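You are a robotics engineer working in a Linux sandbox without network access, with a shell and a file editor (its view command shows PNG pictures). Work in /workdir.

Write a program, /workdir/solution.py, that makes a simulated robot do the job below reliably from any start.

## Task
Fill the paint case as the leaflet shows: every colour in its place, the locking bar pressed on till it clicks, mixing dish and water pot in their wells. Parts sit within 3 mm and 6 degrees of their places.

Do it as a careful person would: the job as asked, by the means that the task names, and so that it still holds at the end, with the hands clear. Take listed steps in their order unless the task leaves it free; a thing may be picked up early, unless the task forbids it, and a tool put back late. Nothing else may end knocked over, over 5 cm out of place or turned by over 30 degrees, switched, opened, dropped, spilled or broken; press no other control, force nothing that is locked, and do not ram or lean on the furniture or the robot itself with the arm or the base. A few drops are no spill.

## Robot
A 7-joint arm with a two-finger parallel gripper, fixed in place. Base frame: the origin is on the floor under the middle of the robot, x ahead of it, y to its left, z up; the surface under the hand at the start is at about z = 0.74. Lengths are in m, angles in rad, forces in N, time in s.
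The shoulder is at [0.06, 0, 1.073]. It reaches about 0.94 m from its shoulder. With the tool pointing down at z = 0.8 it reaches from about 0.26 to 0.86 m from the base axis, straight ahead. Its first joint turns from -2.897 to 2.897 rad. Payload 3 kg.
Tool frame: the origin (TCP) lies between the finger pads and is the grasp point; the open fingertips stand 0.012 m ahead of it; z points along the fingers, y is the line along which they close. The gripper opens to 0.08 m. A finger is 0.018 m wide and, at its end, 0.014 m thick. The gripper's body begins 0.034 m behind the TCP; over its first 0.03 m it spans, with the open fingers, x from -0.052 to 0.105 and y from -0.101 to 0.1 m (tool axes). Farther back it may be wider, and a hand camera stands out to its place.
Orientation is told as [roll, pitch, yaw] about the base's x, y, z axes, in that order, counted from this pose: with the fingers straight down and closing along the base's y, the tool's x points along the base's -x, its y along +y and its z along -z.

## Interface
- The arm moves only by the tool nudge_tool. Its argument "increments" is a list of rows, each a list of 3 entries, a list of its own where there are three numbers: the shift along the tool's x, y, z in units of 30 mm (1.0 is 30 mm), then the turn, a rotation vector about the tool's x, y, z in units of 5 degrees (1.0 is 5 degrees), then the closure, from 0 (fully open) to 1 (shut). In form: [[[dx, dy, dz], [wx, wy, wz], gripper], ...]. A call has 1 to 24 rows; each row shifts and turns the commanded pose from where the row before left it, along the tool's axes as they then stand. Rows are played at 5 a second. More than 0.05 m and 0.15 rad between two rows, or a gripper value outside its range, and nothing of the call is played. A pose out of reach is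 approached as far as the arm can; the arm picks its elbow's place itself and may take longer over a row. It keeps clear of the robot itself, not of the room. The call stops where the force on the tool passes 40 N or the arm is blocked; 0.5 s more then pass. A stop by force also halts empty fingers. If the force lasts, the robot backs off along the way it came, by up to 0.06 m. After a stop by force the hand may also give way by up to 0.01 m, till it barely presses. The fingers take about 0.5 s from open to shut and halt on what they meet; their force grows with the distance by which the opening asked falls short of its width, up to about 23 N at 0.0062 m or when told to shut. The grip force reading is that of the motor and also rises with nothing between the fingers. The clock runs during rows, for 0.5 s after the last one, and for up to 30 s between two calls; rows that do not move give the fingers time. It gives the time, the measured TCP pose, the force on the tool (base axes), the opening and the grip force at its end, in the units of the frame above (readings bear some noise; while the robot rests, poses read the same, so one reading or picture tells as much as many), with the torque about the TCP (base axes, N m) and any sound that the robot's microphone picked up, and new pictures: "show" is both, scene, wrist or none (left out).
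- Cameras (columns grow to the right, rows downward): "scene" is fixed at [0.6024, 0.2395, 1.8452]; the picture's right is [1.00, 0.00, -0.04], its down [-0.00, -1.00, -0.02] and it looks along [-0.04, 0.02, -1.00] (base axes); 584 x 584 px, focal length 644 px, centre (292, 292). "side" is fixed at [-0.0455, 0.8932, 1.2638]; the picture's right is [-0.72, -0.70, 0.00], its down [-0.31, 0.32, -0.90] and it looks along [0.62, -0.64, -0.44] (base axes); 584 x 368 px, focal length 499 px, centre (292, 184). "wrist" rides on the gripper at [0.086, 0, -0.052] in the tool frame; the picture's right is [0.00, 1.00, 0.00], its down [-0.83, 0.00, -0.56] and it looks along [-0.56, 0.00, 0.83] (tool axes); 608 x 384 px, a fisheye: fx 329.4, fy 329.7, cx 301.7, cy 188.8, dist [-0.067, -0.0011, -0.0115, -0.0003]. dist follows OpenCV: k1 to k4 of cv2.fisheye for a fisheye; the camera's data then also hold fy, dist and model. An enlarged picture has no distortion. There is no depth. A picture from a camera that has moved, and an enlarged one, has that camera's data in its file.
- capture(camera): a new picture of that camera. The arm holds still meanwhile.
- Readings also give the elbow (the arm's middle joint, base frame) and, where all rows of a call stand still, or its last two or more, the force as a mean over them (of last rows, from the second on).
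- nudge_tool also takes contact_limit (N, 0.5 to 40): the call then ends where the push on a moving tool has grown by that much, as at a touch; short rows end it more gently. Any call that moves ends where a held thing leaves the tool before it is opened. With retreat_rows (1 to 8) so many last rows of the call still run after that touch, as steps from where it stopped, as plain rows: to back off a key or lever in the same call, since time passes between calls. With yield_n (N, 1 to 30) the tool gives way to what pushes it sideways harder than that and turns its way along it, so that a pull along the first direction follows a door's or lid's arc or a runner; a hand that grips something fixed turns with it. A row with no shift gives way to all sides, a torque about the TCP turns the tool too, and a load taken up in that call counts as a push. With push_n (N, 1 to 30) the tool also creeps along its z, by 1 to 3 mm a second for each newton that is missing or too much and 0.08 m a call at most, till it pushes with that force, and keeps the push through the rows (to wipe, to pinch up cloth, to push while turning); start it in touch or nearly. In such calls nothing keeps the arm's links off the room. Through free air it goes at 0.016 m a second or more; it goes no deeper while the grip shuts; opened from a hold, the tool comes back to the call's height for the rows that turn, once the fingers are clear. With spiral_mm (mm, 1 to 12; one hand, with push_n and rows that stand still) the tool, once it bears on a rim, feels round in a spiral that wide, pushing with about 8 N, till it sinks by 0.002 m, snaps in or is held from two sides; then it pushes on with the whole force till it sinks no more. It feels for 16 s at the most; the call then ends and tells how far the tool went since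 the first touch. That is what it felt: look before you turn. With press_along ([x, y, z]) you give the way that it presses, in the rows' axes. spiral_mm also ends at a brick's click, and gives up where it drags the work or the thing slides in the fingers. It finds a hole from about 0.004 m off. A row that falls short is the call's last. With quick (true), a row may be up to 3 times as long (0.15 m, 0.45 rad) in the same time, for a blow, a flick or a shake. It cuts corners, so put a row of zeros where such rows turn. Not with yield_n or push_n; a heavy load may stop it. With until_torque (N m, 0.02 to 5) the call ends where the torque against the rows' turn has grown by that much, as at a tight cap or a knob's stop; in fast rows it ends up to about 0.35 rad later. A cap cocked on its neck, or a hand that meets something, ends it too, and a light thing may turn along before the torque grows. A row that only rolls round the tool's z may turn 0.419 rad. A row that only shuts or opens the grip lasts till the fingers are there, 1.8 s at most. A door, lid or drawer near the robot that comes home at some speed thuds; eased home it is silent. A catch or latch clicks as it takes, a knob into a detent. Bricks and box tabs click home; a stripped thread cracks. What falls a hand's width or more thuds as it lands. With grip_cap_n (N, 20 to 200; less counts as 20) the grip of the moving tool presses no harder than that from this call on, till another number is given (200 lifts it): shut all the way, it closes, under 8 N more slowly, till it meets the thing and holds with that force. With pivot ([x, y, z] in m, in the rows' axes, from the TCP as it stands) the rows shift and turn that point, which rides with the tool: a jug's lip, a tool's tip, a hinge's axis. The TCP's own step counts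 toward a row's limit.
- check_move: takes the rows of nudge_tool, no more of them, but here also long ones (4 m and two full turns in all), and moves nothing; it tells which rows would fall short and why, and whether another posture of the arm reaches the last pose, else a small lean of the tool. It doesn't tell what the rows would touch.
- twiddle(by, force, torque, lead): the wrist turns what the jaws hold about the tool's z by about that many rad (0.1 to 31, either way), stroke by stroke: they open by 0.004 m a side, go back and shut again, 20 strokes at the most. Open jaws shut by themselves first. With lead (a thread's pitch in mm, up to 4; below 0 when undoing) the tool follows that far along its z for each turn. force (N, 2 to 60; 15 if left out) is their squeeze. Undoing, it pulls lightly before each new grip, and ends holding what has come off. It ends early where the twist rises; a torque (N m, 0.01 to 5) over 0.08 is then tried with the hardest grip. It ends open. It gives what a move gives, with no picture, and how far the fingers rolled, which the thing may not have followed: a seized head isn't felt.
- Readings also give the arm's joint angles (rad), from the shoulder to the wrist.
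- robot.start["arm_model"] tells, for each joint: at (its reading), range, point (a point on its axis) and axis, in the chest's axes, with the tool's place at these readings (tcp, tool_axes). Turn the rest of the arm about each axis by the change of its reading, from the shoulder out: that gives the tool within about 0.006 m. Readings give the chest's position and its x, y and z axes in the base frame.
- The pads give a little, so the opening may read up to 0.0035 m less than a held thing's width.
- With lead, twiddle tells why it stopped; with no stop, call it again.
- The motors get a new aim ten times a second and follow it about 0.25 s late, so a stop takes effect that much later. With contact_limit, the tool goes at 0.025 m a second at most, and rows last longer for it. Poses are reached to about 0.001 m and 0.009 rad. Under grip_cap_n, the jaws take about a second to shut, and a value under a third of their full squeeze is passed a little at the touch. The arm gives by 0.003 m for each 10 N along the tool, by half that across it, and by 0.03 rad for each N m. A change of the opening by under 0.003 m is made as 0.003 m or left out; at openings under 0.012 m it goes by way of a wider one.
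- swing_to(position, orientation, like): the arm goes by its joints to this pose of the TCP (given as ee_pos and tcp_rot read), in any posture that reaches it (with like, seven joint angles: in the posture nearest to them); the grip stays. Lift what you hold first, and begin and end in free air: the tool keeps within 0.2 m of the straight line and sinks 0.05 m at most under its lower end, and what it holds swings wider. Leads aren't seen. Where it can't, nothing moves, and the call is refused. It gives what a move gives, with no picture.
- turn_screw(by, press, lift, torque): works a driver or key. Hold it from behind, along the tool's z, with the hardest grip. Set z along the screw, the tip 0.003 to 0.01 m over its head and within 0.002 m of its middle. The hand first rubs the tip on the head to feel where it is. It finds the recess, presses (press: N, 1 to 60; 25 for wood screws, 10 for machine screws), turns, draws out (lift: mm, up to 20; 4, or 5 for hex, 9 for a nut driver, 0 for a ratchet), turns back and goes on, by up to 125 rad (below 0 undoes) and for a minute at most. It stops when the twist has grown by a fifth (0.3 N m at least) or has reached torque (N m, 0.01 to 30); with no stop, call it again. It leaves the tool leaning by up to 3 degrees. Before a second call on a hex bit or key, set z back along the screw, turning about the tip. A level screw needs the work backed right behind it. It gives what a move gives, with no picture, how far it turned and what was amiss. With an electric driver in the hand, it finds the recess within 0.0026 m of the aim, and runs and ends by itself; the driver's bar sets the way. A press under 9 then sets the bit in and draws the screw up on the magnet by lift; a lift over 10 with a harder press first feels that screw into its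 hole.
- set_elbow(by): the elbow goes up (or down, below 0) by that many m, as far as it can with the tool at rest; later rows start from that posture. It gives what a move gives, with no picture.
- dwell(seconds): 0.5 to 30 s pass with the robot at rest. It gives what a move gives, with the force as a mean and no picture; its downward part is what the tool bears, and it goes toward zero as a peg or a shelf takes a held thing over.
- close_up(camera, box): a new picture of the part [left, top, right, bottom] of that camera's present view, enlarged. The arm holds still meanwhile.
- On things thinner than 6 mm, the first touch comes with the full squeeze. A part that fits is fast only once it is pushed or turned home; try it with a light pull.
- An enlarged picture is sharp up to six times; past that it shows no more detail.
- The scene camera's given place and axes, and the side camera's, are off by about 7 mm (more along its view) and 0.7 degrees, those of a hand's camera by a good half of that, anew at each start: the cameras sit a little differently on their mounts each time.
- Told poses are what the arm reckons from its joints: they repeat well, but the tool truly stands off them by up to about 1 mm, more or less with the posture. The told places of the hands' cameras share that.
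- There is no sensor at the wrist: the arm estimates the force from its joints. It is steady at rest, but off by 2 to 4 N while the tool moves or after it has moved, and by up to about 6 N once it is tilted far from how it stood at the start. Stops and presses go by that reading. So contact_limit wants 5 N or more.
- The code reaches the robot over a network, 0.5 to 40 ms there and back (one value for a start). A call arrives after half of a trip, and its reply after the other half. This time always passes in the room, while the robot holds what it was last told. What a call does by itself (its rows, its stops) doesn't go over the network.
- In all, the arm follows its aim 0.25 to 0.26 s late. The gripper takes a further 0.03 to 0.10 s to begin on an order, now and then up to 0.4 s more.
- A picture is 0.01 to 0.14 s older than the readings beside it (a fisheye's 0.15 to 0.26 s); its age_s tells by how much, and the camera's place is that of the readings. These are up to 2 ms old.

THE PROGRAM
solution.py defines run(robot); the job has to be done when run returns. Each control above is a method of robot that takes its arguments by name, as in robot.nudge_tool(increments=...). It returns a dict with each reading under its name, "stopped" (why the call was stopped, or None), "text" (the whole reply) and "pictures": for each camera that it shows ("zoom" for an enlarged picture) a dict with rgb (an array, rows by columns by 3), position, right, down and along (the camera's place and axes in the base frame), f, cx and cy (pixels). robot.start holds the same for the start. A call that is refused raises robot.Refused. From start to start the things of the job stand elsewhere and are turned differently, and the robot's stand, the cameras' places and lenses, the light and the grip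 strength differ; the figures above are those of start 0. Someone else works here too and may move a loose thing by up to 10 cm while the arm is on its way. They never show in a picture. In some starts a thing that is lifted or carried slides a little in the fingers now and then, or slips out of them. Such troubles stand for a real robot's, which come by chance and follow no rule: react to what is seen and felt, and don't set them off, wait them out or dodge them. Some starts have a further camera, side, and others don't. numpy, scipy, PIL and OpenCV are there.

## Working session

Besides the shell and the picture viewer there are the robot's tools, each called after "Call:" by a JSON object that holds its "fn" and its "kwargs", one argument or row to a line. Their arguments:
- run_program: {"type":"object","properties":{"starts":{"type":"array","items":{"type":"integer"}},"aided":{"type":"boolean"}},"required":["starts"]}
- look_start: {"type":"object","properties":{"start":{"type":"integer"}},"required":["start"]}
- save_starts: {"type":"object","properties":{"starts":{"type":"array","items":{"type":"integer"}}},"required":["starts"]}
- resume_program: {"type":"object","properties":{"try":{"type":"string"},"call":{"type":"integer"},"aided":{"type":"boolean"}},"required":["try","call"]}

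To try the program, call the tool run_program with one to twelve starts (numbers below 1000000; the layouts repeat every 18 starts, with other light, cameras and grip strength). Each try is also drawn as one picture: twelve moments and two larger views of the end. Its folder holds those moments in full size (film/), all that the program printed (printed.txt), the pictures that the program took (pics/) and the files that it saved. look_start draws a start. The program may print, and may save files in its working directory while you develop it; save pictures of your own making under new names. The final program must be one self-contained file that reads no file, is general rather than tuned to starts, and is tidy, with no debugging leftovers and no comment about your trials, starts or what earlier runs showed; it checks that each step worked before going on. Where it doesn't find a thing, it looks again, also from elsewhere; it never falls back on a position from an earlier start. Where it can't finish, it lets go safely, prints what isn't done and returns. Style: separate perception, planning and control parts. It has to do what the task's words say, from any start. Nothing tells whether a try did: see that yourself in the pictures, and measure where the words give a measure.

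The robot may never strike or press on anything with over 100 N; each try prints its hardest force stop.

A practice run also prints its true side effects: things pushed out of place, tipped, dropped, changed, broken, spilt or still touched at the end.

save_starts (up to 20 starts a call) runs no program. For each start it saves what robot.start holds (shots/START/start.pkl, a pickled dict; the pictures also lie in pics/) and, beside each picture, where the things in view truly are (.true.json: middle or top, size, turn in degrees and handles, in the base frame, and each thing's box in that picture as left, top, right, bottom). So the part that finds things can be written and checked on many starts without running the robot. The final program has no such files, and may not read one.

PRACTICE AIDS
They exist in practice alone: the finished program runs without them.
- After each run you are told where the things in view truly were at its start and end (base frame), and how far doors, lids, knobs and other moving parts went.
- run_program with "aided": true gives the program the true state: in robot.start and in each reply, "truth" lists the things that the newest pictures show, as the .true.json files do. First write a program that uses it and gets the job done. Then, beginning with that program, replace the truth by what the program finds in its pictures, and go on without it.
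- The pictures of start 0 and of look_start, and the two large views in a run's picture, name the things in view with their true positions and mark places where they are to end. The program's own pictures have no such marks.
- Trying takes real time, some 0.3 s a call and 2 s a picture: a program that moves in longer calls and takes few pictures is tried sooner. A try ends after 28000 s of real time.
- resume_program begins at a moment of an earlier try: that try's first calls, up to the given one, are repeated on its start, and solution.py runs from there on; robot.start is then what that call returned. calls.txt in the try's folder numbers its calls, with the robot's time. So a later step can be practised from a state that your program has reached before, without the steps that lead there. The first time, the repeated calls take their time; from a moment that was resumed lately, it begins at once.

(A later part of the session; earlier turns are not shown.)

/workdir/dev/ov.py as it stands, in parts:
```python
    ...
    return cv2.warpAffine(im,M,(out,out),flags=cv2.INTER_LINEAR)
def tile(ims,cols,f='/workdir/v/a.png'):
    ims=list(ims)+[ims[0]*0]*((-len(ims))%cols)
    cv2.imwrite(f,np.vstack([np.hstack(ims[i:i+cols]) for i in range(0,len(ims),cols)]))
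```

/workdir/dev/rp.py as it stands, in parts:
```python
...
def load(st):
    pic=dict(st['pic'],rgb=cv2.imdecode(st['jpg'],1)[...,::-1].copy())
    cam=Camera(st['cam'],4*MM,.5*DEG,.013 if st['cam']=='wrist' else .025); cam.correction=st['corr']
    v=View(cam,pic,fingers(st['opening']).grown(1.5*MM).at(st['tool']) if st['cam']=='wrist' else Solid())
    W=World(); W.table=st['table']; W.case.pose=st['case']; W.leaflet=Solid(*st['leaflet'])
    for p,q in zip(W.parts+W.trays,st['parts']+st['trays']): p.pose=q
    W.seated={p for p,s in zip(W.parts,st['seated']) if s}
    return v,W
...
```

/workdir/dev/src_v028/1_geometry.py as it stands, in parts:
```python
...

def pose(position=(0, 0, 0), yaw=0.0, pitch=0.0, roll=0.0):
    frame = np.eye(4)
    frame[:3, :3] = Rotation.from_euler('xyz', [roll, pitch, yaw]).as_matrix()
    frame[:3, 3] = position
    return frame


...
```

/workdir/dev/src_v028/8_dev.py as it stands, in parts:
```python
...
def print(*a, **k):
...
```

Call:
{"fn": "run_program", "kwargs": {
  "starts": [100,101,102,103,104]
}}

```text
start 100: the program ran to its end; ended at 720 s after 574 calls; force stops 0; side effects: none; picture: runs/028_start100/film.png
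truly, at the start (base frame, m): paint case middle [0.594, 0.404, 0.755], turned -41.0 degrees; white paint pan middle [0.792, 0.151, 0.754], turned 135.0 degrees; yellow paint pan middle [0.376, 0.469, 0.754], turned -140.0 degrees; orange paint pan middle [0.721, 0.133, 0.754], turned 143.0 degrees; red paint pan middle [0.35, 0.563, 0.754], turned -69.0 degrees; pink paint pan middle [0.434, 0.522, 0.754], turned 63.0 degrees; purple paint pan middle [0.781, 0.102, 0.754], turned -51.0 degrees; blue paint pan middle [0.682, 0.201, 0.754], turned -53.0 degrees; teal paint pan middle [0.841, 0.129, 0.754], turned 14.0 degrees; green paint pan middle [0.484, 0.549, 0.754], turned -132.0 degrees; brown paint pan middle [0.764, 0.201, 0.754], turned 29.0 degrees; grey paint pan middle [0.406, 0.608, 0.754], turned -20.0 degrees; black paint pan middle [0.296, 0.522, 0.752], turned 154.0 degrees; mixing dish middle [0.852, 0.272, 0.754], turned -42.0 degrees; water pot middle [0.516, 0.672, 0.771], turned -45.0 degrees; locking bar middle [0.35, 0.682, 0.757], turned 45.0 degrees
truly, at the end (base frame, m): paint case middle [0.593, 0.405, 0.755], turned -41.0 degrees; white paint pan middle [0.511, 0.463, 0.754], turned 139.0 degrees; yellow paint pan middle [0.541, 0.437, 0.754], turned 139.0 degrees; orange paint pan middle [0.571, 0.409, 0.754], turned 139.0 degrees; red paint pan middle [0.601, 0.382, 0.754], turned -41.0 degrees; pink paint pan middle [0.631, 0.356, 0.754], turned 139.0 degrees; purple paint pan middle [0.662, 0.33, 0.754], turned -41.0 degrees; blue paint pan middle [0.478, 0.425, 0.754], turned -41.0 degrees; teal paint pan middle [0.508, 0.399, 0.754], turned -41.0 degrees; green paint pan middle [0.538, 0.373, 0.754], turned 138.0 degrees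; brown paint pan middle [0.568, 0.345, 0.754], turned -42.0 degrees; grey paint pan middle [0.598, 0.319, 0.754], turned -42.0 degrees; black paint pan middle [0.628, 0.293, 0.754], turned 138.0 degrees; mixing dish middle [0.595, 0.475, 0.754], turned -41.0 degrees; water pot middle [0.696, 0.385, 0.771], turned -51.0 degrees; locking bar middle [0.57, 0.378, 0.773], turned -41.0 degrees
white pan: seated
yellow pan: seated
orange pan: seated
red pan: seated
pink pan: seated
purple pan: seated
blue pan: seated
teal pan: seated
green pan: seated
brown pan: seated
grey pan: seated
black pan: set down on the table
black pan: seated
locking bar: seated
mixing dish: seated
water pot: seated
The case is filled and the bar has clicked.

start 101: the program ran to its end; ended at 748 s after 617 calls; force stops 0; side effects: none; picture: runs/028_start101/film.png
truly, at the start (base frame, m): paint case middle [0.62, 0.22, 0.755], turned -90.0 degrees; white paint pan middle [0.6, 0.042, 0.754], turned 9.0 degrees; yellow paint pan middle [0.495, 0.447, 0.754], turned -62.0 degrees; orange paint pan middle [0.515, -0.066, 0.754], turned 35.0 degrees; red paint pan middle [0.525, 0.51, 0.754], turned -91.0 degrees; pink paint pan middle [0.591, 0.494, 0.754], turned -165.0 degrees; purple paint pan middle [0.569, -0.112, 0.754], turned -5.0 degrees; blue paint pan middle [0.525, 0.01, 0.754], turned -98.0 degrees; teal paint pan middle [0.614, -0.168, 0.754], turned -129.0 degrees; green paint pan middle [0.665, 0.43, 0.754], turned -82.0 degrees; brown paint pan middle [0.618, -0.059, 0.754], turned 147.0 degrees; grey paint pan middle [0.665, 0.51, 0.754], turned -96.0 degrees; black paint pan middle [0.479, 0.398, 0.752], turned -179.0 degrees; mixing dish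 middle [0.695, -0.06, 0.754], turned -87.0 degrees; water pot middle [0.593, 0.417, 0.771], turned 139.0 degrees; locking bar middle [0.63, 0.585, 0.757], turned 0.0 degrees
truly, at the end (base frame, m): paint case middle [0.62, 0.22, 0.755], turned -90.0 degrees; white paint pan middle [0.609, 0.319, 0.754], turned 90.0 degrees; yellow paint pan middle [0.609, 0.28, 0.754], turned -90.0 degrees; orange paint pan middle [0.608, 0.24, 0.754], turned 90.0 degrees; red paint pan middle [0.609, 0.199, 0.754], turned -90.0 degrees; pink paint pan middle [0.608, 0.159, 0.754], turned -90.0 degrees; purple paint pan middle [0.608, 0.12, 0.754], turned -90.0 degrees; blue paint pan middle [0.559, 0.32, 0.754], turned 90.0 degrees; teal paint pan middle [0.559, 0.28, 0.754], turned -90.0 degrees; green paint pan middle [0.559, 0.24, 0.754], turned -90.0 degrees; brown paint pan middle [0.558, 0.2, 0.754], turned -90.0 degrees; grey paint pan middle [0.559, 0.16, 0.754], turned -90.0 degrees; black paint pan middle [0.559, 0.12, 0.754], turned -90.0 degrees; mixing dish middle [0.673, 0.264, 0.754], turned -90.0 degrees; water pot middle [0.672, 0.13, 0.771], turned 133.0 degrees; locking bar middle [0.584, 0.22, 0.773], turned -90.0 degrees
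white pan: seated
yellow pan: seated
orange pan: it is not in the fingers
orange pan: seated
red pan: seated
pink pan: set down on the table
pink pan: seated
purple pan: seated
blue pan: seated
teal pan: seated
green pan: set down on the table
green pan: seated
brown pan: seated
grey pan: set down on the table
grey pan: seated
black pan: seated
locking bar: seated
mixing dish: seated
water pot: seated
The case is filled and the bar has clicked.

start 102: the program ran to its end; ended at 788 s after 612 calls; force stops 0; side effects: none; picture: runs/028_start102/film.png
truly, at the start (base frame, m): paint case middle [0.53, 0.488, 0.755], turned -45.0 degrees; white paint pan middle [0.656, 0.37, 0.754], turned 56.0 degrees; yellow paint pan middle [0.297, 0.546, 0.754], turned -1.0 degrees; orange paint pan middle [0.673, 0.305, 0.754], turned 150.0 degrees; red paint pan middle [0.258, 0.626, 0.754], turned -46.0 degrees; pink paint pan middle [0.325, 0.663, 0.754], turned 101.0 degrees; purple paint pan middle [0.645, 0.175, 0.752], turned -44.0 degrees; blue paint pan middle [0.655, 0.246, 0.754], turned -90.0 degrees; teal paint pan middle [0.723, 0.2, 0.754], turned -147.0 degrees; green paint pan middle [0.414, 0.668, 0.754], turned -37.0 degrees; brown paint pan middle [0.735, 0.29, 0.754], turned -122.0 degrees; grey paint pan middle [0.357, 0.725, 0.754], turned -51.0 degrees; black paint pan middle [0.348, 0.609, 0.754], turned -126.0 degrees; mixing dish middle [0.781, 0.343, 0.754], turned -42.0 degrees; water pot middle [0.446, 0.742, 0.771], turned -45.0 degrees; locking bar middle [0.279, 0.753, 0.757], turned 45.0 degrees
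truly, at the end (base frame, m): paint case middle [0.526, 0.484, 0.755], turned -44.0 degrees; white paint pan middle [0.447, 0.546, 0.754], turned 136.0 degrees; yellow paint pan middle [0.476, 0.518, 0.754], turned -44.0 degrees; orange paint pan middle [0.505, 0.49, 0.754], turned 136.0 degrees; red paint pan middle [0.533, 0.462, 0.754], turned -44.0 degrees; pink paint pan middle [0.562, 0.434, 0.754], turned 136.0 degrees; purple paint pan middle [0.591, 0.407, 0.754], turned -44.0 degrees; blue paint pan middle [0.412, 0.51, 0.754], turned -44.0 degrees; teal paint pan middle [0.44, 0.482, 0.754], turned 136.0 degrees; green paint pan middle [0.469, 0.454, 0.754], turned -44.0 degrees; brown paint pan middle [0.498, 0.426, 0.754], turned -44.0 degrees; grey paint pan middle [0.527, 0.399, 0.754], turned -44.0 degrees; black paint pan middle [0.555, 0.37, 0.754], turned -44.0 degrees; mixing dish middle [0.53, 0.553, 0.754], turned -44.0 degrees; water pot middle [0.628, 0.459, 0.771], turned -50.0 degrees; locking bar middle [0.501, 0.458, 0.773], turned -44.0 degrees
white pan: seated
yellow pan: seated
orange pan: seated
red pan: seated
pink pan: seated
purple pan: set down on the table
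purple pan: seated
blue pan: seated
teal pan: seated
green pan: seated
brown pan: seated
grey pan: seated
black pan: seated
locking bar: seated
mixing dish: the case is not where it was
mixing dish: seated
water pot: seated
The case is filled and the bar has clicked.

start 103: the program ran to its end; ended at 680 s after 551 calls; force stops 0; side effects: none; picture: runs/028_start103/film.png
truly, at the start (base frame, m): paint case middle [0.62, 0.22, 0.755], turned -90.0 degrees; white paint pan middle [0.598, -0.064, 0.754], turned -169.0 degrees; yellow paint pan middle [0.542, 0.412, 0.754], turned 8.0 degrees; orange paint pan middle [0.544, -0.073, 0.754], turned -67.0 degrees; red paint pan middle [0.525, 0.51, 0.754], turned -91.0 degrees; pink paint pan middle [0.595, 0.51, 0.754], turned -96.0 degrees; purple paint pan middle [0.525, -0.13, 0.754], turned -96.0 degrees; blue paint pan middle [0.479, -0.011, 0.752], turned -82.0 degrees; teal paint pan middle [0.577, -0.141, 0.754], turned 99.0 degrees; green paint pan middle [0.665, 0.43, 0.754], turned -82.0 degrees; brown paint pan middle [0.553, 0.001, 0.754], turned 86.0 degrees; grey paint pan middle [0.665, 0.51, 0.754], turned -96.0 degrees; black paint pan middle [0.488, 0.462, 0.754], turned -1.0 degrees; mixing dish middle [0.695, -0.06, 0.754], turned -87.0 degrees; water pot middle [0.74, 0.46, 0.771], turned -90.0 degrees; locking bar middle [0.63, 0.585, 0.757], turned 0.0 degrees
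truly, at the end (base frame, m): paint case middle [0.615, 0.22, 0.755], turned -91.0 degrees; white paint pan middle [0.607, 0.32, 0.754], turned -91.0 degrees; yellow paint pan middle [0.606, 0.28, 0.754], turned 88.0 degrees; orange paint pan middle [0.605, 0.24, 0.754], turned -91.0 degrees; red paint pan middle [0.604, 0.2, 0.754], turned -92.0 degrees; pink paint pan middle [0.603, 0.16, 0.754], turned -91.0 degrees; purple paint pan middle [0.602, 0.12, 0.754], turned -92.0 degrees; blue paint pan middle [0.557, 0.321, 0.754], turned -91.0 degrees; teal paint pan middle [0.556, 0.281, 0.754], turned 89.0 degrees; green paint pan middle [0.555, 0.241, 0.754], turned -91.0 degrees; brown paint pan middle [0.554, 0.202, 0.754], turned 89.0 degrees; grey paint pan middle [0.553, 0.161, 0.754], turned -90.0 degrees; black paint pan middle [0.552, 0.121, 0.754], turned -92.0 degrees; mixing dish middle [0.669, 0.263, 0.754], turned -92.0 degrees; water pot middle [0.667, 0.128, 0.771], turned -84.0 degrees; locking bar middle [0.579, 0.22, 0.773], turned -91.0 degrees
white pan: seated
yellow pan: seated
orange pan: seated
red pan: seated
pink pan: seated
purple pan: seated
blue pan: set down on the table
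blue pan: seated
teal pan: seated
green pan: seated
brown pan: seated
grey pan: seated
black pan: seated
locking bar: seated
mixing dish: seated
water pot: seated
The case is filled and the bar has clicked.

start 104: the program ran to its end; ended at 682 s after 576 calls; force stops 0; side effects: none; picture: runs/028_start104/film.png
truly, at the start (base frame, m): paint case middle [0.663, 0.124, 0.755], turned -88.0 degrees; white paint pan middle [0.642, -0.091, 0.754], turned -92.0 degrees; yellow paint pan middle [0.529, 0.402, 0.753], turned -101.0 degrees; orange paint pan middle [0.536, -0.144, 0.754], turned -18.0 degrees; red paint pan middle [0.572, 0.328, 0.754], turned -156.0 degrees; pink paint pan middle [0.64, 0.447, 0.754], turned -171.0 degrees; purple paint pan middle [0.57, -0.23, 0.754], turned -96.0 degrees; blue paint pan middle [0.572, -0.09, 0.754], turned -98.0 degrees; teal paint pan middle [0.679, -0.234, 0.754], turned -114.0 degrees; green paint pan middle [0.714, 0.336, 0.754], turned -83.0 degrees; brown paint pan middle [0.63, -0.158, 0.754], turned 143.0 degrees; grey paint pan middle [0.596, 0.4, 0.754], turned 2.0 degrees; black paint pan middle [0.653, 0.316, 0.754], turned 46.0 degrees; mixing dish middle [0.741, -0.162, 0.754], turned -88.0 degrees; water pot middle [0.672, 0.393, 0.771], turned 92.0 degrees; locking bar middle [0.679, 0.491, 0.757], turned 0.0 degrees
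truly, at the end (base frame, m): paint case middle [0.661, 0.123, 0.755], turned -87.0 degrees; white paint pan middle [0.644, 0.222, 0.754], turned 93.0 degrees; yellow paint pan middle [0.647, 0.182, 0.754], turned -87.0 degrees; orange paint pan middle [0.649, 0.143, 0.754], turned -87.0 degrees; red paint pan middle [0.651, 0.102, 0.754], turned -86.0 degrees; pink paint pan middle [0.653, 0.062, 0.754], turned -87.0 degrees; purple paint pan middle [0.656, 0.022, 0.754], turned -87.0 degrees; blue paint pan middle [0.594, 0.219, 0.754], turned -87.0 degrees; teal paint pan middle [0.596, 0.18, 0.754], turned -87.0 degrees; green paint pan middle [0.598, 0.139, 0.754], turned -87.0 degrees; brown paint pan middle [0.601, 0.1, 0.754], turned 93.0 degrees; grey paint pan middle [0.604, 0.059, 0.754], turned -87.0 degrees; black paint pan middle [0.606, 0.019, 0.754], turned 93.0 degrees; mixing dish middle [0.711, 0.171, 0.754], turned -86.0 degrees; water pot middle [0.719, 0.037, 0.771], turned 84.0 degrees; locking bar middle [0.625, 0.121, 0.773], turned -87.0 degrees
white pan: seated
yellow pan: set down on the table
yellow pan: seated
orange pan: seated
red pan: seated
pink pan: set down on the table
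pink pan: seated
purple pan: seated
blue pan: seated
teal pan: seated
green pan: seated
brown pan: seated
grey pan: seated
black pan: seated
locking bar: seated
mixing dish: seated
water pot: seated
The case is filled and the bar has clicked.
```

View /workdir/runs/028_start101/film.png

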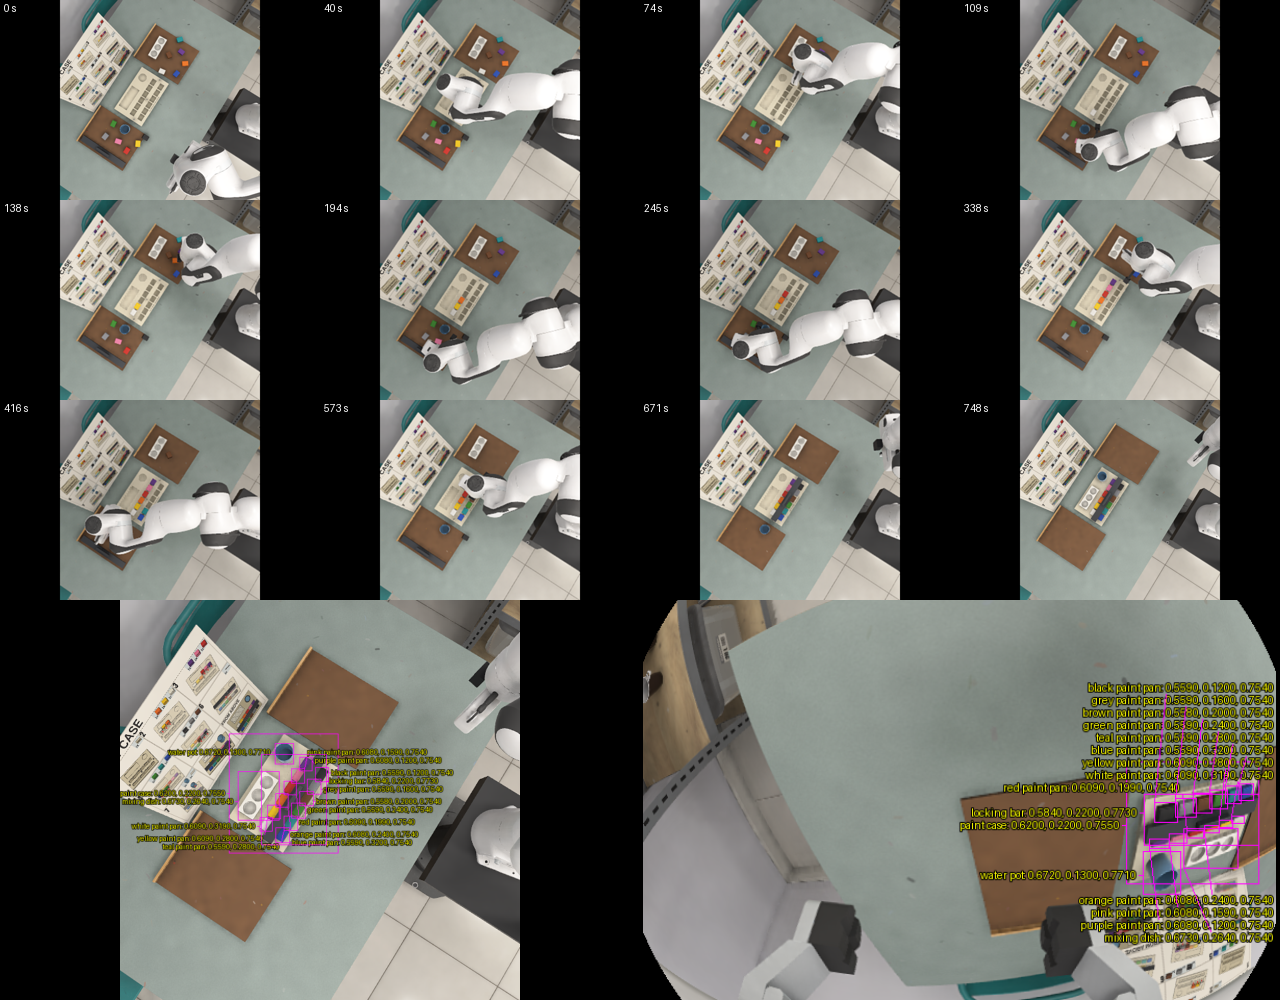

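```bash
cd /workdir && ls runs/028_start101 && ls runs/028_start101/pics | tail -8 && ls runs/028_start101/film && head -c 600 runs/028_start101/calls.txt
```

```text
calls.txt
film
film.png
pics
printed.txt
solution.py
665_zoom.json
665_zoom.png
666_zoom.json
666_zoom.png
667_zoom.json
667_zoom.png
668_zoom.json
668_zoom.png
00_0s.png
01_40s.png
02_74s.png
03_109s.png
04_138s.png
05_194s.png
06_245s.png
07_338s.png
08_416s.png
09_573s.png
10_671s.png
11_748s.png
1 4.1 s nudge_tool
2 5.4 s set_elbow
3 5.4 s close_up
4 7.1 s close_up
5 10.9 s nudge_tool
6 10.9 s close_up
7 16.6 s nudge_tool
8 16.7 s close_up
9 24.3 s nudge_tool
10 25.2 s nudge_tool
11 26.3 s set_elbow
12 26.3 s close_up
13 32.3 s nudge_tool
14 32.3 s close_up
15 40.0 s nudge_tool
16 40.7 s nudge_tool
17 40.7 s close_up
18 47.2 s nudge_tool
19 48.2 s set_elbow
20 48.2 s close_up
21 48.4 s close_up
22 48.4 s close_up
23 48.5 s close_up
24 62.6 s nudge_tool
25 65.5 s nudge_tool
26 65.6 s close_up
27 67.1 s nudge_tool
28 67.2 s close_up
29 68.5 s nudge_tool
30 70.5 s nudge_tool
31 71.8 s nu
```

```bash
cd /workdir && cat > dev/ends.py <<'EOF'
"""python dev/ends.py RUN... : montage of the wrist view after the last pan and of the last survey"""
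import sys,glob,json,cv2,numpy as np
rows=[]
for run in sys.argv[1:]:
    fs=sorted(glob.glob(f'/workdir/runs/{run}/pics/*_zoom.json'),key=lambda f:int(f.split('/')[-1].split('_')[0]))
    wr=[f for f in fs if json.load(open(f))['position'][2]<1.4]
    ims=[cv2.resize(cv2.imread(f.replace('.json','.png')),(400,400)) for f in (wr[-1],fs[-2])]
    cv2.putText(ims[0],run,(5,20),0,0.6,(0,0,255),2)
    rows.append(np.vstack(ims))
cv2.imwrite('/workdir/v/a.png',np.hstack(rows))
EOF
python dev/ends.py 028_start100 028_start101 028_start102 028_start103 028_start104
```

```text
(no output)
```

View /workdir/v/a.png

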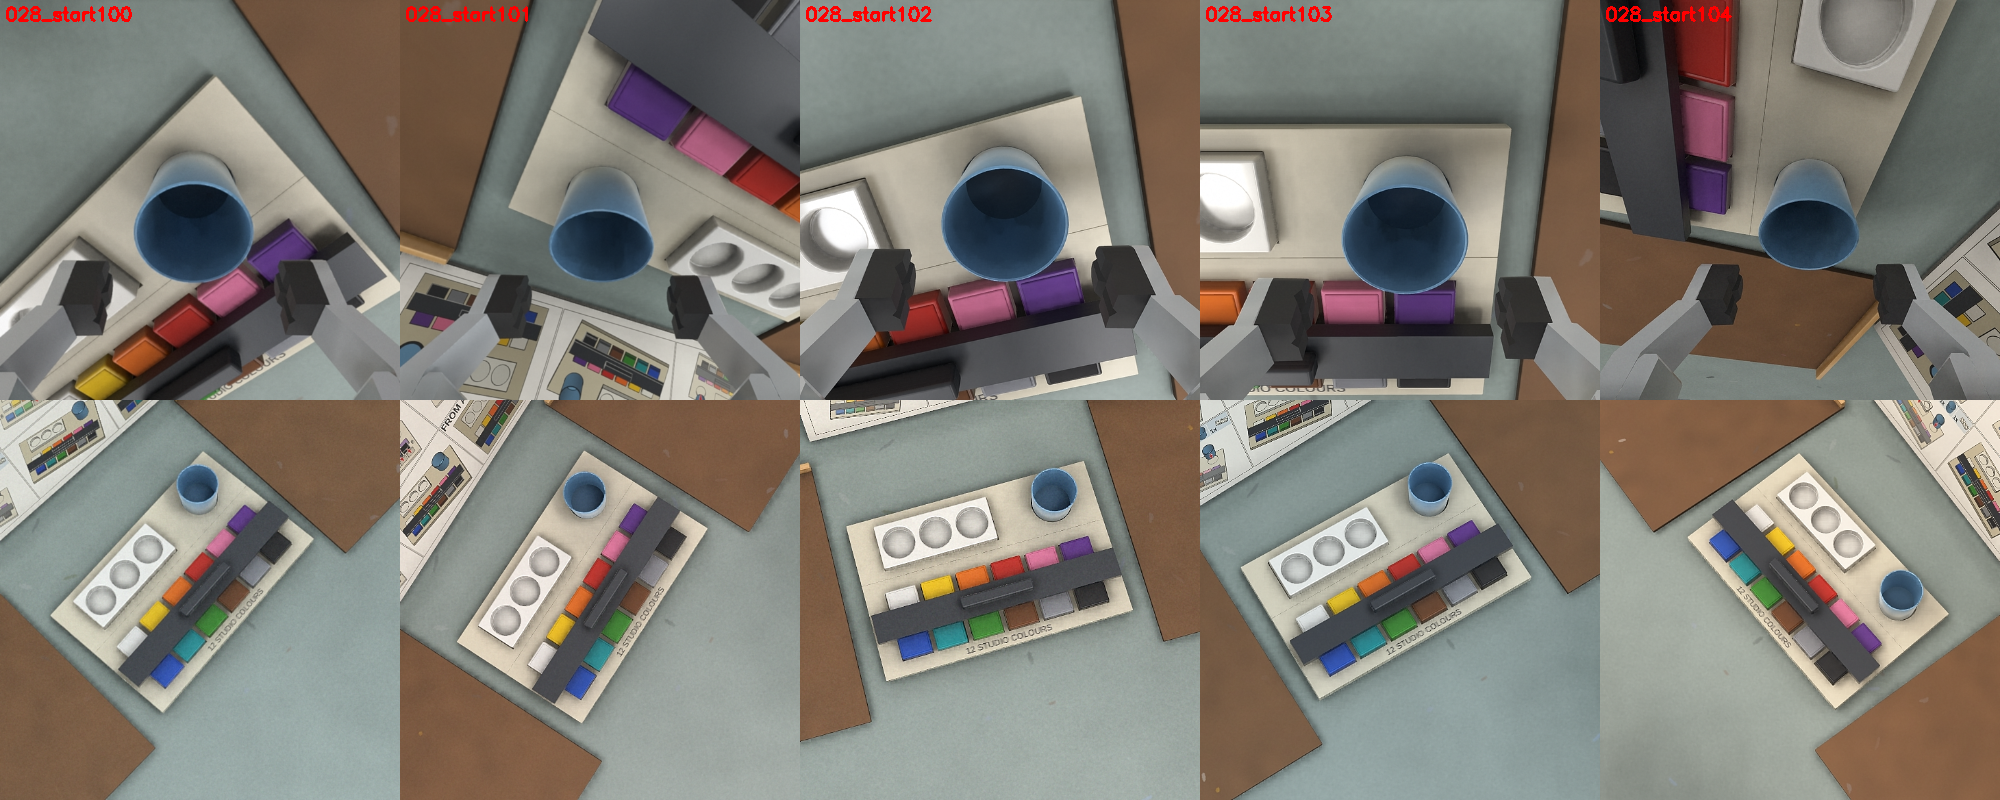

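```bash
cd /workdir && cat > dev/wr.py <<'EOF'
"""python dev/wr.py RUN first last [size]: montage of the wrist views by their index"""
import sys,glob,json,cv2,numpy as np
run,a,b=sys.argv[1],int(sys.argv[2]),int(sys.argv[3]); s=int(sys.argv[4]) if len(sys.argv)>4 else 300
fs=sorted(glob.glob(f'/workdir/runs/{run}/pics/*_zoom.json'),key=lambda f:int(f.split('/')[-1].split('_')[0]))
wr=[f for f in fs if json.load(open(f))['position'][2]<1.4]
print(len(wr))
ims=[]
for k,f in list(enumerate(wr))[a:b]:
    im=cv2.resize(cv2.imread(f.replace('.json','.png')),(s,s),interpolation=cv2.INTER_AREA); cv2.putText(im,f"{k} #{f.split('/')[-1].split('_')[0]}",(5,18),0,0.55,(0,0,255),2); ims.append(im)
n=1800//s
ims+=[ims[0]*0]*(-len(ims)%n)
cv2.imwrite('/workdir/v/a.png',np.vstack([np.hstack(ims[i:i+n]) for i in range(0,len(ims),n)]))
EOF
python dev/wr.py 028_start101 17 29
```

```text
106
```

View /workdir/v/a.png

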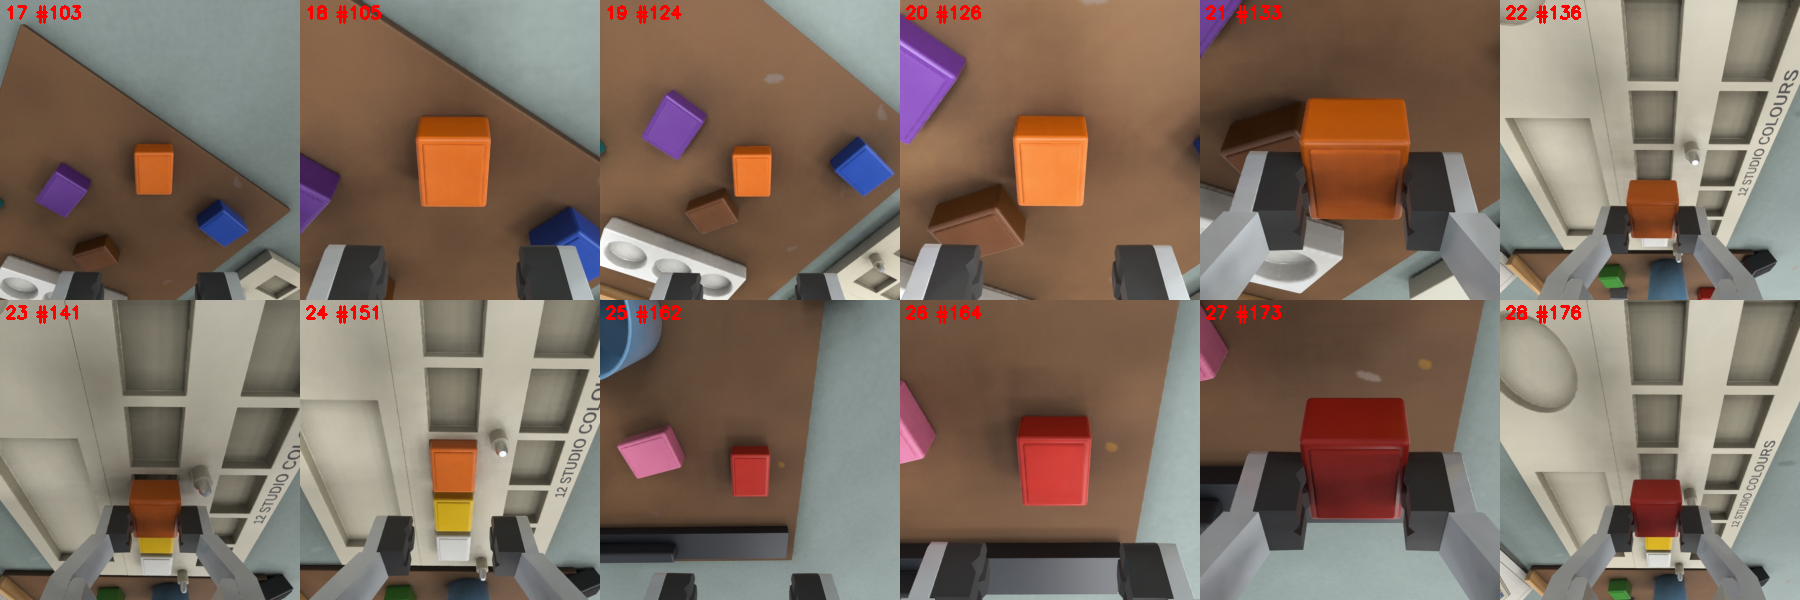

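Call:
{"fn": "run_program", "kwargs": {
  "starts": [105,106,107,108,109,110,111]
}}

```text
start 105: the program ran to its end; ended at 777 s after 645 calls; force stops 0; side effects: none; picture: runs/029_start105/film.png
truly, at the start (base frame, m): paint case middle [0.647, 0.113, 0.755], turned -90.0 degrees; white paint pan middle [0.597, -0.089, 0.754], turned -91.0 degrees; yellow paint pan middle [0.569, 0.287, 0.754], turned 0.0 degrees; orange paint pan middle [0.685, -0.242, 0.754], turned -107.0 degrees; red paint pan middle [0.617, 0.43, 0.754], turned 143.0 degrees; pink paint pan middle [0.563, 0.35, 0.754], turned -166.0 degrees; purple paint pan middle [0.576, -0.221, 0.754], turned 140.0 degrees; blue paint pan middle [0.536, -0.107, 0.754], turned -100.0 degrees; teal paint pan middle [0.642, -0.189, 0.754], turned -85.0 degrees; green paint pan middle [0.641, 0.351, 0.754], turned -180.0 degrees; brown paint pan middle [0.601, -0.281, 0.753], turned -73.0 degrees; grey paint pan middle [0.715, 0.41, 0.754], turned -96.0 degrees; black paint pan middle [0.529, 0.407, 0.752], turned 98.0 degrees; mixing dish middle [0.745, -0.16, 0.754], turned -87.0 degrees; water pot middle [0.79, 0.36, 0.771], turned -90.0 degrees; locking bar middle [0.68, 0.485, 0.757], turned 0.0 degrees
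truly, at the end (base frame, m): paint case middle [0.644, 0.113, 0.755], turned -90.0 degrees; white paint pan middle [0.633, 0.213, 0.754], turned 90.0 degrees; yellow paint pan middle [0.633, 0.173, 0.754], turned 90.0 degrees; orange paint pan middle [0.633, 0.133, 0.754], turned -90.0 degrees; red paint pan middle [0.632, 0.093, 0.754], turned 90.0 degrees; pink paint pan middle [0.632, 0.053, 0.754], turned -89.0 degrees; purple paint pan middle [0.632, 0.013, 0.754], turned 90.0 degrees; blue paint pan middle [0.583, 0.213, 0.754], turned -90.0 degrees; teal paint pan middle [0.583, 0.173, 0.754], turned -90.0 degrees; green paint pan middle [0.582, 0.133, 0.754], turned -90.0 degrees; brown paint pan middle [0.582, 0.093, 0.754], turned -89.0 degrees; grey paint pan middle [0.582, 0.053, 0.754], turned -89.0 degrees; black paint pan middle [0.582, 0.013, 0.754], turned 90.0 degrees; mixing dish middle [0.696, 0.158, 0.754], turned -90.0 degrees; water pot middle [0.697, 0.023, 0.771], turned -84.0 degrees; locking bar middle [0.608, 0.113, 0.773], turned -90.0 degrees
white pan: the arm did not arrive (stopped in row 19: the held thing left the tool; the commanded pose is now the measured one)
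white pan: seated
yellow pan: seated
orange pan: seated
red pan: seated
pink pan: seated
purple pan: seated
blue pan: seated
teal pan: seated
green pan: seated
brown pan: set down on the table
brown pan: seated
grey pan: seated
black pan: set down on the table
black pan: seated
locking bar: it is not where it was
locking bar: seated
mixing dish: the arm did not arrive (stopped in row 6: the held thing left the tool; the commanded pose is now the measured one)
mixing dish: seated
water pot: seated
The case is filled and the bar has clicked.

start 106: the program ran to its end; ended at 624 s after 533 calls; force stops 0; side effects: none; picture: runs/029_start106/film.png
truly, at the start (base frame, m): paint case middle [0.62, 0.17, 0.755], turned -90.0 degrees; white paint pan middle [0.602, -0.025, 0.754], turned 160.0 degrees; yellow paint pan middle [0.508, 0.373, 0.754], turned -56.0 degrees; orange paint pan middle [0.498, -0.131, 0.754], turned 61.0 degrees; red paint pan middle [0.501, 0.434, 0.754], turned -113.0 degrees; pink paint pan middle [0.57, 0.438, 0.754], turned 127.0 degrees; purple paint pan middle [0.532, -0.202, 0.754], turned 40.0 degrees; blue paint pan middle [0.512, -0.037, 0.754], turned 26.0 degrees; teal paint pan middle [0.586, -0.164, 0.754], turned 3.0 degrees; green paint pan middle [0.665, 0.38, 0.754], turned -82.0 degrees; brown paint pan middle [0.576, -0.104, 0.754], turned 168.0 degrees; grey paint pan middle [0.665, 0.46, 0.754], turned -96.0 degrees; black paint pan middle [0.595, 0.38, 0.754], turned -88.0 degrees; mixing dish middle [0.688, -0.12, 0.754], turned -86.0 degrees; water pot middle [0.74, 0.41, 0.771], turned -90.0 degrees; locking bar middle [0.63, 0.535, 0.757], turned 0.0 degrees
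truly, at the end (base frame, m): paint case middle [0.62, 0.17, 0.755], turned -90.0 degrees; white paint pan middle [0.609, 0.27, 0.754], turned -90.0 degrees; yellow paint pan middle [0.609, 0.23, 0.754], turned 90.0 degrees; orange paint pan middle [0.609, 0.19, 0.754], turned 90.0 degrees; red paint pan middle [0.609, 0.15, 0.754], turned -90.0 degrees; pink paint pan middle [0.609, 0.11, 0.754], turned 91.0 degrees; purple paint pan middle [0.609, 0.07, 0.754], turned 90.0 degrees; blue paint pan middle [0.559, 0.27, 0.754], turned 90.0 degrees; teal paint pan middle [0.559, 0.23, 0.754], turned 90.0 degrees; green paint pan middle [0.559, 0.19, 0.754], turned -90.0 degrees; brown paint pan middle [0.559, 0.15, 0.754], turned 90.0 degrees; grey paint pan middle [0.559, 0.11, 0.754], turned -90.0 degrees; black paint pan middle [0.559, 0.07, 0.754], turned -90.0 degrees; mixing dish middle [0.673, 0.214, 0.754], turned -90.0 degrees; water pot middle [0.672, 0.08, 0.771], turned -93.0 degrees; locking bar middle [0.584, 0.17, 0.773], turned 90.0 degrees
white pan: seated
yellow pan: seated
orange pan: seated
red pan: seated
pink pan: seated
purple pan: seated
blue pan: seated
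teal pan: seated
green pan: seated
brown pan: seated
grey pan: seated
black pan: seated
locking bar: seated
mixing dish: seated
water pot: seated
The case is filled and the bar has clicked.

start 107: the program ran to its end; ended at 653 s after 548 calls; force stops 0; side effects: none; picture: runs/029_start107/film.png
truly, at the start (base frame, m): paint case middle [0.657, 0.124, 0.755], turned -93.0 degrees; white paint pan middle [0.645, -0.056, 0.754], turned -25.0 degrees; yellow paint pan middle [0.573, 0.333, 0.754], turned -92.0 degrees; orange paint pan middle [0.575, -0.16, 0.754], turned -99.0 degrees; red paint pan middle [0.595, 0.431, 0.754], turned -10.0 degrees; pink paint pan middle [0.641, 0.414, 0.754], turned -95.0 degrees; purple paint pan middle [0.575, -0.23, 0.754], turned -96.0 degrees; blue paint pan middle [0.677, -0.236, 0.754], turned -158.0 degrees; teal paint pan middle [0.639, -0.18, 0.754], turned -5.0 degrees; green paint pan middle [0.713, 0.335, 0.754], turned -82.0 degrees; brown paint pan middle [0.622, -0.122, 0.754], turned -113.0 degrees; grey paint pan middle [0.711, 0.415, 0.754], turned -95.0 degrees; black paint pan middle [0.643, 0.334, 0.754], turned -87.0 degrees; mixing dish middle [0.745, -0.16, 0.754], turned -87.0 degrees; water pot middle [0.787, 0.366, 0.771], turned -89.0 degrees; locking bar middle [0.675, 0.489, 0.757], turned 1.0 degrees
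truly, at the end (base frame, m): paint case middle [0.656, 0.123, 0.755], turned -93.0 degrees; white paint pan middle [0.65, 0.223, 0.754], turned 87.0 degrees; yellow paint pan middle [0.648, 0.183, 0.754], turned -93.0 degrees; orange paint pan middle [0.646, 0.143, 0.754], turned -93.0 degrees; red paint pan middle [0.644, 0.104, 0.754], turned -93.0 degrees; pink paint pan middle [0.642, 0.064, 0.754], turned -93.0 degrees; purple paint pan middle [0.64, 0.023, 0.754], turned -93.0 degrees; blue paint pan middle [0.6, 0.226, 0.754], turned -93.0 degrees; teal paint pan middle [0.598, 0.186, 0.754], turned 87.0 degrees; green paint pan middle [0.596, 0.146, 0.754], turned -92.0 degrees; brown paint pan middle [0.594, 0.106, 0.754], turned -93.0 degrees; grey paint pan middle [0.592, 0.066, 0.754], turned -93.0 degrees; black paint pan middle [0.59, 0.027, 0.754], turned -93.0 degrees; mixing dish middle [0.711, 0.165, 0.754], turned -93.0 degrees; water pot middle [0.705, 0.03, 0.771], turned -93.0 degrees; locking bar middle [0.62, 0.125, 0.773], turned 87.0 degrees
white pan: seated
yellow pan: seated
orange pan: seated
red pan: seated
pink pan: seated
purple pan: seated
blue pan: seated
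teal pan: seated
green pan: seated
brown pan: seated
grey pan: seated
black pan: seated
locking bar: it is not where it was
locking bar: seated
mixing dish: seated
water pot: seated
The case is filled and the bar has clicked.

start 108: the program ran to its end; ended at 683 s after 573 calls; force stops 0; side effects: none; picture: runs/029_start108/film.png
truly, at the start (base frame, m): paint case middle [0.62, 0.27, 0.755], turned -90.0 degrees; white paint pan middle [0.622, 0.067, 0.754], turned -164.0 degrees; yellow paint pan middle [0.482, 0.539, 0.753], turned 12.0 degrees; orange paint pan middle [0.505, -0.026, 0.754], turned 146.0 degrees; red paint pan middle [0.564, 0.531, 0.754], turned -137.0 degrees; pink paint pan middle [0.571, 0.585, 0.754], turned 161.0 degrees; purple paint pan middle [0.525, -0.08, 0.754], turned -96.0 degrees; blue paint pan middle [0.535, 0.075, 0.754], turned 27.0 degrees; teal paint pan middle [0.615, -0.11, 0.754], turned -100.0 degrees; green paint pan middle [0.665, 0.48, 0.754], turned -82.0 degrees; brown paint pan middle [0.57, -0.028, 0.754], turned 152.0 degrees; grey paint pan middle [0.64, 0.559, 0.754], turned -93.0 degrees; black paint pan middle [0.577, 0.476, 0.754], turned 13.0 degrees; mixing dish middle [0.695, -0.01, 0.754], turned -87.0 degrees; water pot middle [0.74, 0.51, 0.771], turned -90.0 degrees; locking bar middle [0.63, 0.635, 0.757], turned 0.0 degrees
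truly, at the end (base frame, m): paint case middle [0.62, 0.27, 0.755], turned -90.0 degrees; white paint pan middle [0.609, 0.37, 0.754], turned -90.0 degrees; yellow paint pan middle [0.609, 0.329, 0.754], turned 90.0 degrees; orange paint pan middle [0.609, 0.29, 0.754], turned -90.0 degrees; red paint pan middle [0.609, 0.249, 0.754], turned -90.0 degrees; pink paint pan middle [0.609, 0.21, 0.754], turned -90.0 degrees; purple paint pan middle [0.609, 0.169, 0.754], turned -90.0 degrees; blue paint pan middle [0.559, 0.369, 0.754], turned 90.0 degrees; teal paint pan middle [0.559, 0.329, 0.754], turned -90.0 degrees; green paint pan middle [0.559, 0.289, 0.754], turned -90.0 degrees; brown paint pan middle [0.559, 0.249, 0.754], turned -90.0 degrees; grey paint pan middle [0.559, 0.21, 0.754], turned -89.0 degrees; black paint pan middle [0.559, 0.169, 0.754], turned 90.0 degrees; mixing dish middle [0.672, 0.314, 0.754], turned -90.0 degrees; water pot middle [0.673, 0.179, 0.771], turned -101.0 degrees; locking bar middle [0.584, 0.27, 0.773], turned -90.0 degrees
white pan: seated
yellow pan: it is not where it was
yellow pan: seated
orange pan: seated
red pan: seated
pink pan: seated
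purple pan: seated
blue pan: seated
teal pan: seated
green pan: seated
brown pan: seated
grey pan: seated
black pan: seated
locking bar: set down on the table
locking bar: seated
mixing dish: seated
water pot: seated
The case is filled and the bar has clicked.

start 109: the program ran to its end; ended at 767 s after 630 calls; force stops 0; side effects: none; picture: runs/029_start109/film.png
truly, at the start (base frame, m): paint case middle [0.72, 0.12, 0.755], turned -90.0 degrees; white paint pan middle [0.735, -0.057, 0.754], turned 146.0 degrees; yellow paint pan middle [0.583, 0.328, 0.754], turned -104.0 degrees; orange paint pan middle [0.581, -0.072, 0.753], turned 99.0 degrees; red paint pan middle [0.643, 0.444, 0.754], turned -176.0 degrees; pink paint pan middle [0.655, 0.396, 0.754], turned 58.0 degrees; purple paint pan middle [0.638, -0.215, 0.754], turned 178.0 degrees; blue paint pan middle [0.643, -0.075, 0.754], turned 57.0 degrees; teal paint pan middle [0.679, -0.269, 0.754], turned -127.0 degrees; green paint pan middle [0.761, 0.337, 0.754], turned -82.0 degrees; brown paint pan middle [0.687, -0.139, 0.754], turned 152.0 degrees; grey paint pan middle [0.76, 0.417, 0.754], turned -95.0 degrees; black paint pan middle [0.659, 0.321, 0.754], turned -31.0 degrees; mixing dish middle [0.795, -0.16, 0.754], turned -87.0 degrees; water pot middle [0.836, 0.368, 0.771], turned -89.0 degrees; locking bar middle [0.724, 0.492, 0.757], turned 1.0 degrees
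truly, at the end (base frame, m): paint case middle [0.72, 0.12, 0.755], turned -90.0 degrees; white paint pan middle [0.709, 0.219, 0.754], turned 90.0 degrees; yellow paint pan middle [0.709, 0.179, 0.754], turned -90.0 degrees; orange paint pan middle [0.709, 0.139, 0.754], turned 90.0 degrees; red paint pan middle [0.709, 0.099, 0.754], turned -90.0 degrees; pink paint pan middle [0.709, 0.06, 0.754], turned 90.0 degrees; purple paint pan middle [0.709, 0.02, 0.754], turned 90.0 degrees; blue paint pan middle [0.659, 0.219, 0.754], turned 90.0 degrees; teal paint pan middle [0.659, 0.179, 0.754], turned -90.0 degrees; green paint pan middle [0.659, 0.139, 0.754], turned -90.0 degrees; brown paint pan middle [0.659, 0.099, 0.754], turned 90.0 degrees; grey paint pan middle [0.659, 0.06, 0.754], turned -90.0 degrees; black paint pan middle [0.659, 0.019, 0.754], turned -90.0 degrees; mixing dish middle [0.773, 0.164, 0.754], turned -90.0 degrees; water pot middle [0.773, 0.03, 0.771], turned -89.0 degrees; locking bar middle [0.684, 0.12, 0.773], turned -90.0 degrees
white pan: the arm did not arrive (stopped in row 13: the held thing left the tool; the commanded pose is now the measured one)
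white pan: seated
yellow pan: seated
orange pan: the arm did not arrive (stopped in row 9: the held thing left the tool; the commanded pose is now the measured one)
orange pan: seated
red pan: set down on the table
red pan: seated
pink pan: seated
purple pan: seated
blue pan: seated
teal pan: seated
green pan: seated
brown pan: seated
grey pan: the arm did not arrive (stopped in row 6: the held thing left the tool; the commanded pose is now the measured one)
grey pan: set down on the table
grey pan: seated
black pan: seated
locking bar: seated
mixing dish: seated
water pot: seated
The case is filled and the bar has clicked.

start 110: the program ran to its end; ended at 798 s after 660 calls; force stops 0; side effects: none; picture: runs/029_start110/film.png
truly, at the start (base frame, m): paint case middle [0.663, 0.163, 0.755], turned -92.0 degrees; white paint pan middle [0.607, -0.032, 0.754], turned 126.0 degrees; yellow paint pan middle [0.539, 0.347, 0.754], turned -80.0 degrees; orange paint pan middle [0.562, -0.133, 0.754], turned 4.0 degrees; red paint pan middle [0.536, 0.45, 0.754], turned 119.0 degrees; pink paint pan middle [0.662, 0.438, 0.754], turned 84.0 degrees; purple paint pan middle [0.527, -0.084, 0.752], turned -43.0 degrees; blue paint pan middle [0.543, -0.031, 0.754], turned -174.0 degrees; teal paint pan middle [0.585, -0.211, 0.754], turned 113.0 degrees; green paint pan middle [0.715, 0.38, 0.754], turned -82.0 degrees; brown paint pan middle [0.626, -0.087, 0.754], turned 55.0 degrees; grey paint pan middle [0.715, 0.46, 0.754], turned -96.0 degrees; black paint pan middle [0.616, 0.367, 0.754], turned -120.0 degrees; mixing dish middle [0.745, -0.11, 0.754], turned -87.0 degrees; water pot middle [0.79, 0.41, 0.771], turned -90.0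 degrees; locking bar middle [0.68, 0.535, 0.757], turned 0.0 degrees
truly, at the end (base frame, m): paint case middle [0.661, 0.166, 0.755], turned -91.0 degrees; white paint pan middle [0.651, 0.265, 0.754], turned -91.0 degrees; yellow paint pan middle [0.651, 0.226, 0.754], turned -91.0 degrees; orange paint pan middle [0.65, 0.186, 0.754], turned 89.0 degrees; red paint pan middle [0.649, 0.146, 0.754], turned 89.0 degrees; pink paint pan middle [0.648, 0.106, 0.754], turned 89.0 degrees; purple paint pan middle [0.648, 0.066, 0.754], turned -91.0 degrees; blue paint pan middle [0.601, 0.266, 0.754], turned -91.0 degrees; teal paint pan middle [0.601, 0.227, 0.754], turned 89.0 degrees; green paint pan middle [0.6, 0.187, 0.754], turned -91.0 degrees; brown paint pan middle [0.599, 0.147, 0.754], turned 89.0 degrees; grey paint pan middle [0.598, 0.107, 0.754], turned -90.0 degrees; black paint pan middle [0.598, 0.066, 0.754], turned -91.0 degrees; mixing dish middle [0.714, 0.209, 0.754], turned -91.0 degrees; water pot middle [0.712, 0.074, 0.771], turned 173.0 degrees; locking bar middle [0.625, 0.166, 0.773], turned -91.0 degrees
white pan: it is not where it was
white pan: seated
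yellow pan: seated
orange pan: seated
red pan: seated
pink pan: seated
purple pan: set down on the table
purple pan: seated
blue pan: seated
teal pan: seated
green pan: seated
brown pan: seated
grey pan: set down on the table
grey pan: seated
black pan: the case is not where it was
black pan: seated
locking bar: it is not in the fingers
locking bar: seated
mixing dish: seated
water pot: the case is not where it was
water pot: seated
The case is filled and the bar has clicked.

start 111: the program ran to its end; ended at 739 s after 611 calls; force stops 0; side effects: none; picture: runs/029_start111/film.png
truly, at the start (base frame, m): paint case middle [0.703, 0.119, 0.755], turned -90.0 degrees; white paint pan middle [0.718, -0.075, 0.754], turned 126.0 degrees; yellow paint pan middle [0.65, 0.412, 0.754], turned 79.0 degrees; orange paint pan middle [0.622, -0.177, 0.754], turned -119.0 degrees; red paint pan middle [0.58, 0.397, 0.753], turned 154.0 degrees; pink paint pan middle [0.645, 0.358, 0.754], turned -31.0 degrees; purple paint pan middle [0.681, -0.203, 0.754], turned 41.0 degrees; blue paint pan middle [0.578, -0.097, 0.752], turned -24.0 degrees; teal paint pan middle [0.738, -0.167, 0.754], turned 84.0 degrees; green paint pan middle [0.765, 0.33, 0.754], turned -82.0 degrees; brown paint pan middle [0.689, -0.143, 0.754], turned 62.0 degrees; grey paint pan middle [0.765, 0.41, 0.754], turned -96.0 degrees; black paint pan middle [0.655, 0.294, 0.754], turned 34.0 degrees; mixing dish middle [0.795, -0.16, 0.754], turned -87.0 degrees; water pot middle [0.84, 0.36, 0.771], turned -90.0 degrees; locking bar middle [0.73, 0.485, 0.757], turned 0.0 degrees
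truly, at the end (base frame, m): paint case middle [0.701, 0.118, 0.755], turned -90.0 degrees; white paint pan middle [0.691, 0.218, 0.754], turned 89.0 degrees; yellow paint pan middle [0.69, 0.177, 0.754], turned 89.0 degrees; orange paint pan middle [0.69, 0.137, 0.754], turned -90.0 degrees; red paint pan middle [0.69, 0.098, 0.754], turned 90.0 degrees; pink paint pan middle [0.69, 0.058, 0.754], turned -90.0 degrees; purple paint pan middle [0.689, 0.017, 0.754], turned 90.0 degrees; blue paint pan middle [0.64, 0.218, 0.754], turned 90.0 degrees; teal paint pan middle [0.64, 0.178, 0.754], turned 89.0 degrees; green paint pan middle [0.641, 0.138, 0.754], turned -90.0 degrees; brown paint pan middle [0.64, 0.098, 0.754], turned 90.0 degrees; grey paint pan middle [0.64, 0.058, 0.754], turned -89.0 degrees; black paint pan middle [0.639, 0.018, 0.754], turned 90.0 degrees; mixing dish middle [0.754, 0.163, 0.754], turned -90.0 degrees; water pot middle [0.754, 0.027, 0.771], turned -93.0 degrees; locking bar middle [0.665, 0.118, 0.773], turned -90.0 degrees
white pan: seated
yellow pan: seated
orange pan: it is not where it was
orange pan: seated
red pan: set down on the table
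red pan: seated
pink pan: seated
purple pan: seated
blue pan: seated
teal pan: seated
green pan: seated
brown pan: seated
grey pan: seated
black pan: seated
locking bar: set down on the table
locking bar: seated
mixing dish: seated
water pot: seated
The case is filled and the bar has clicked.
```

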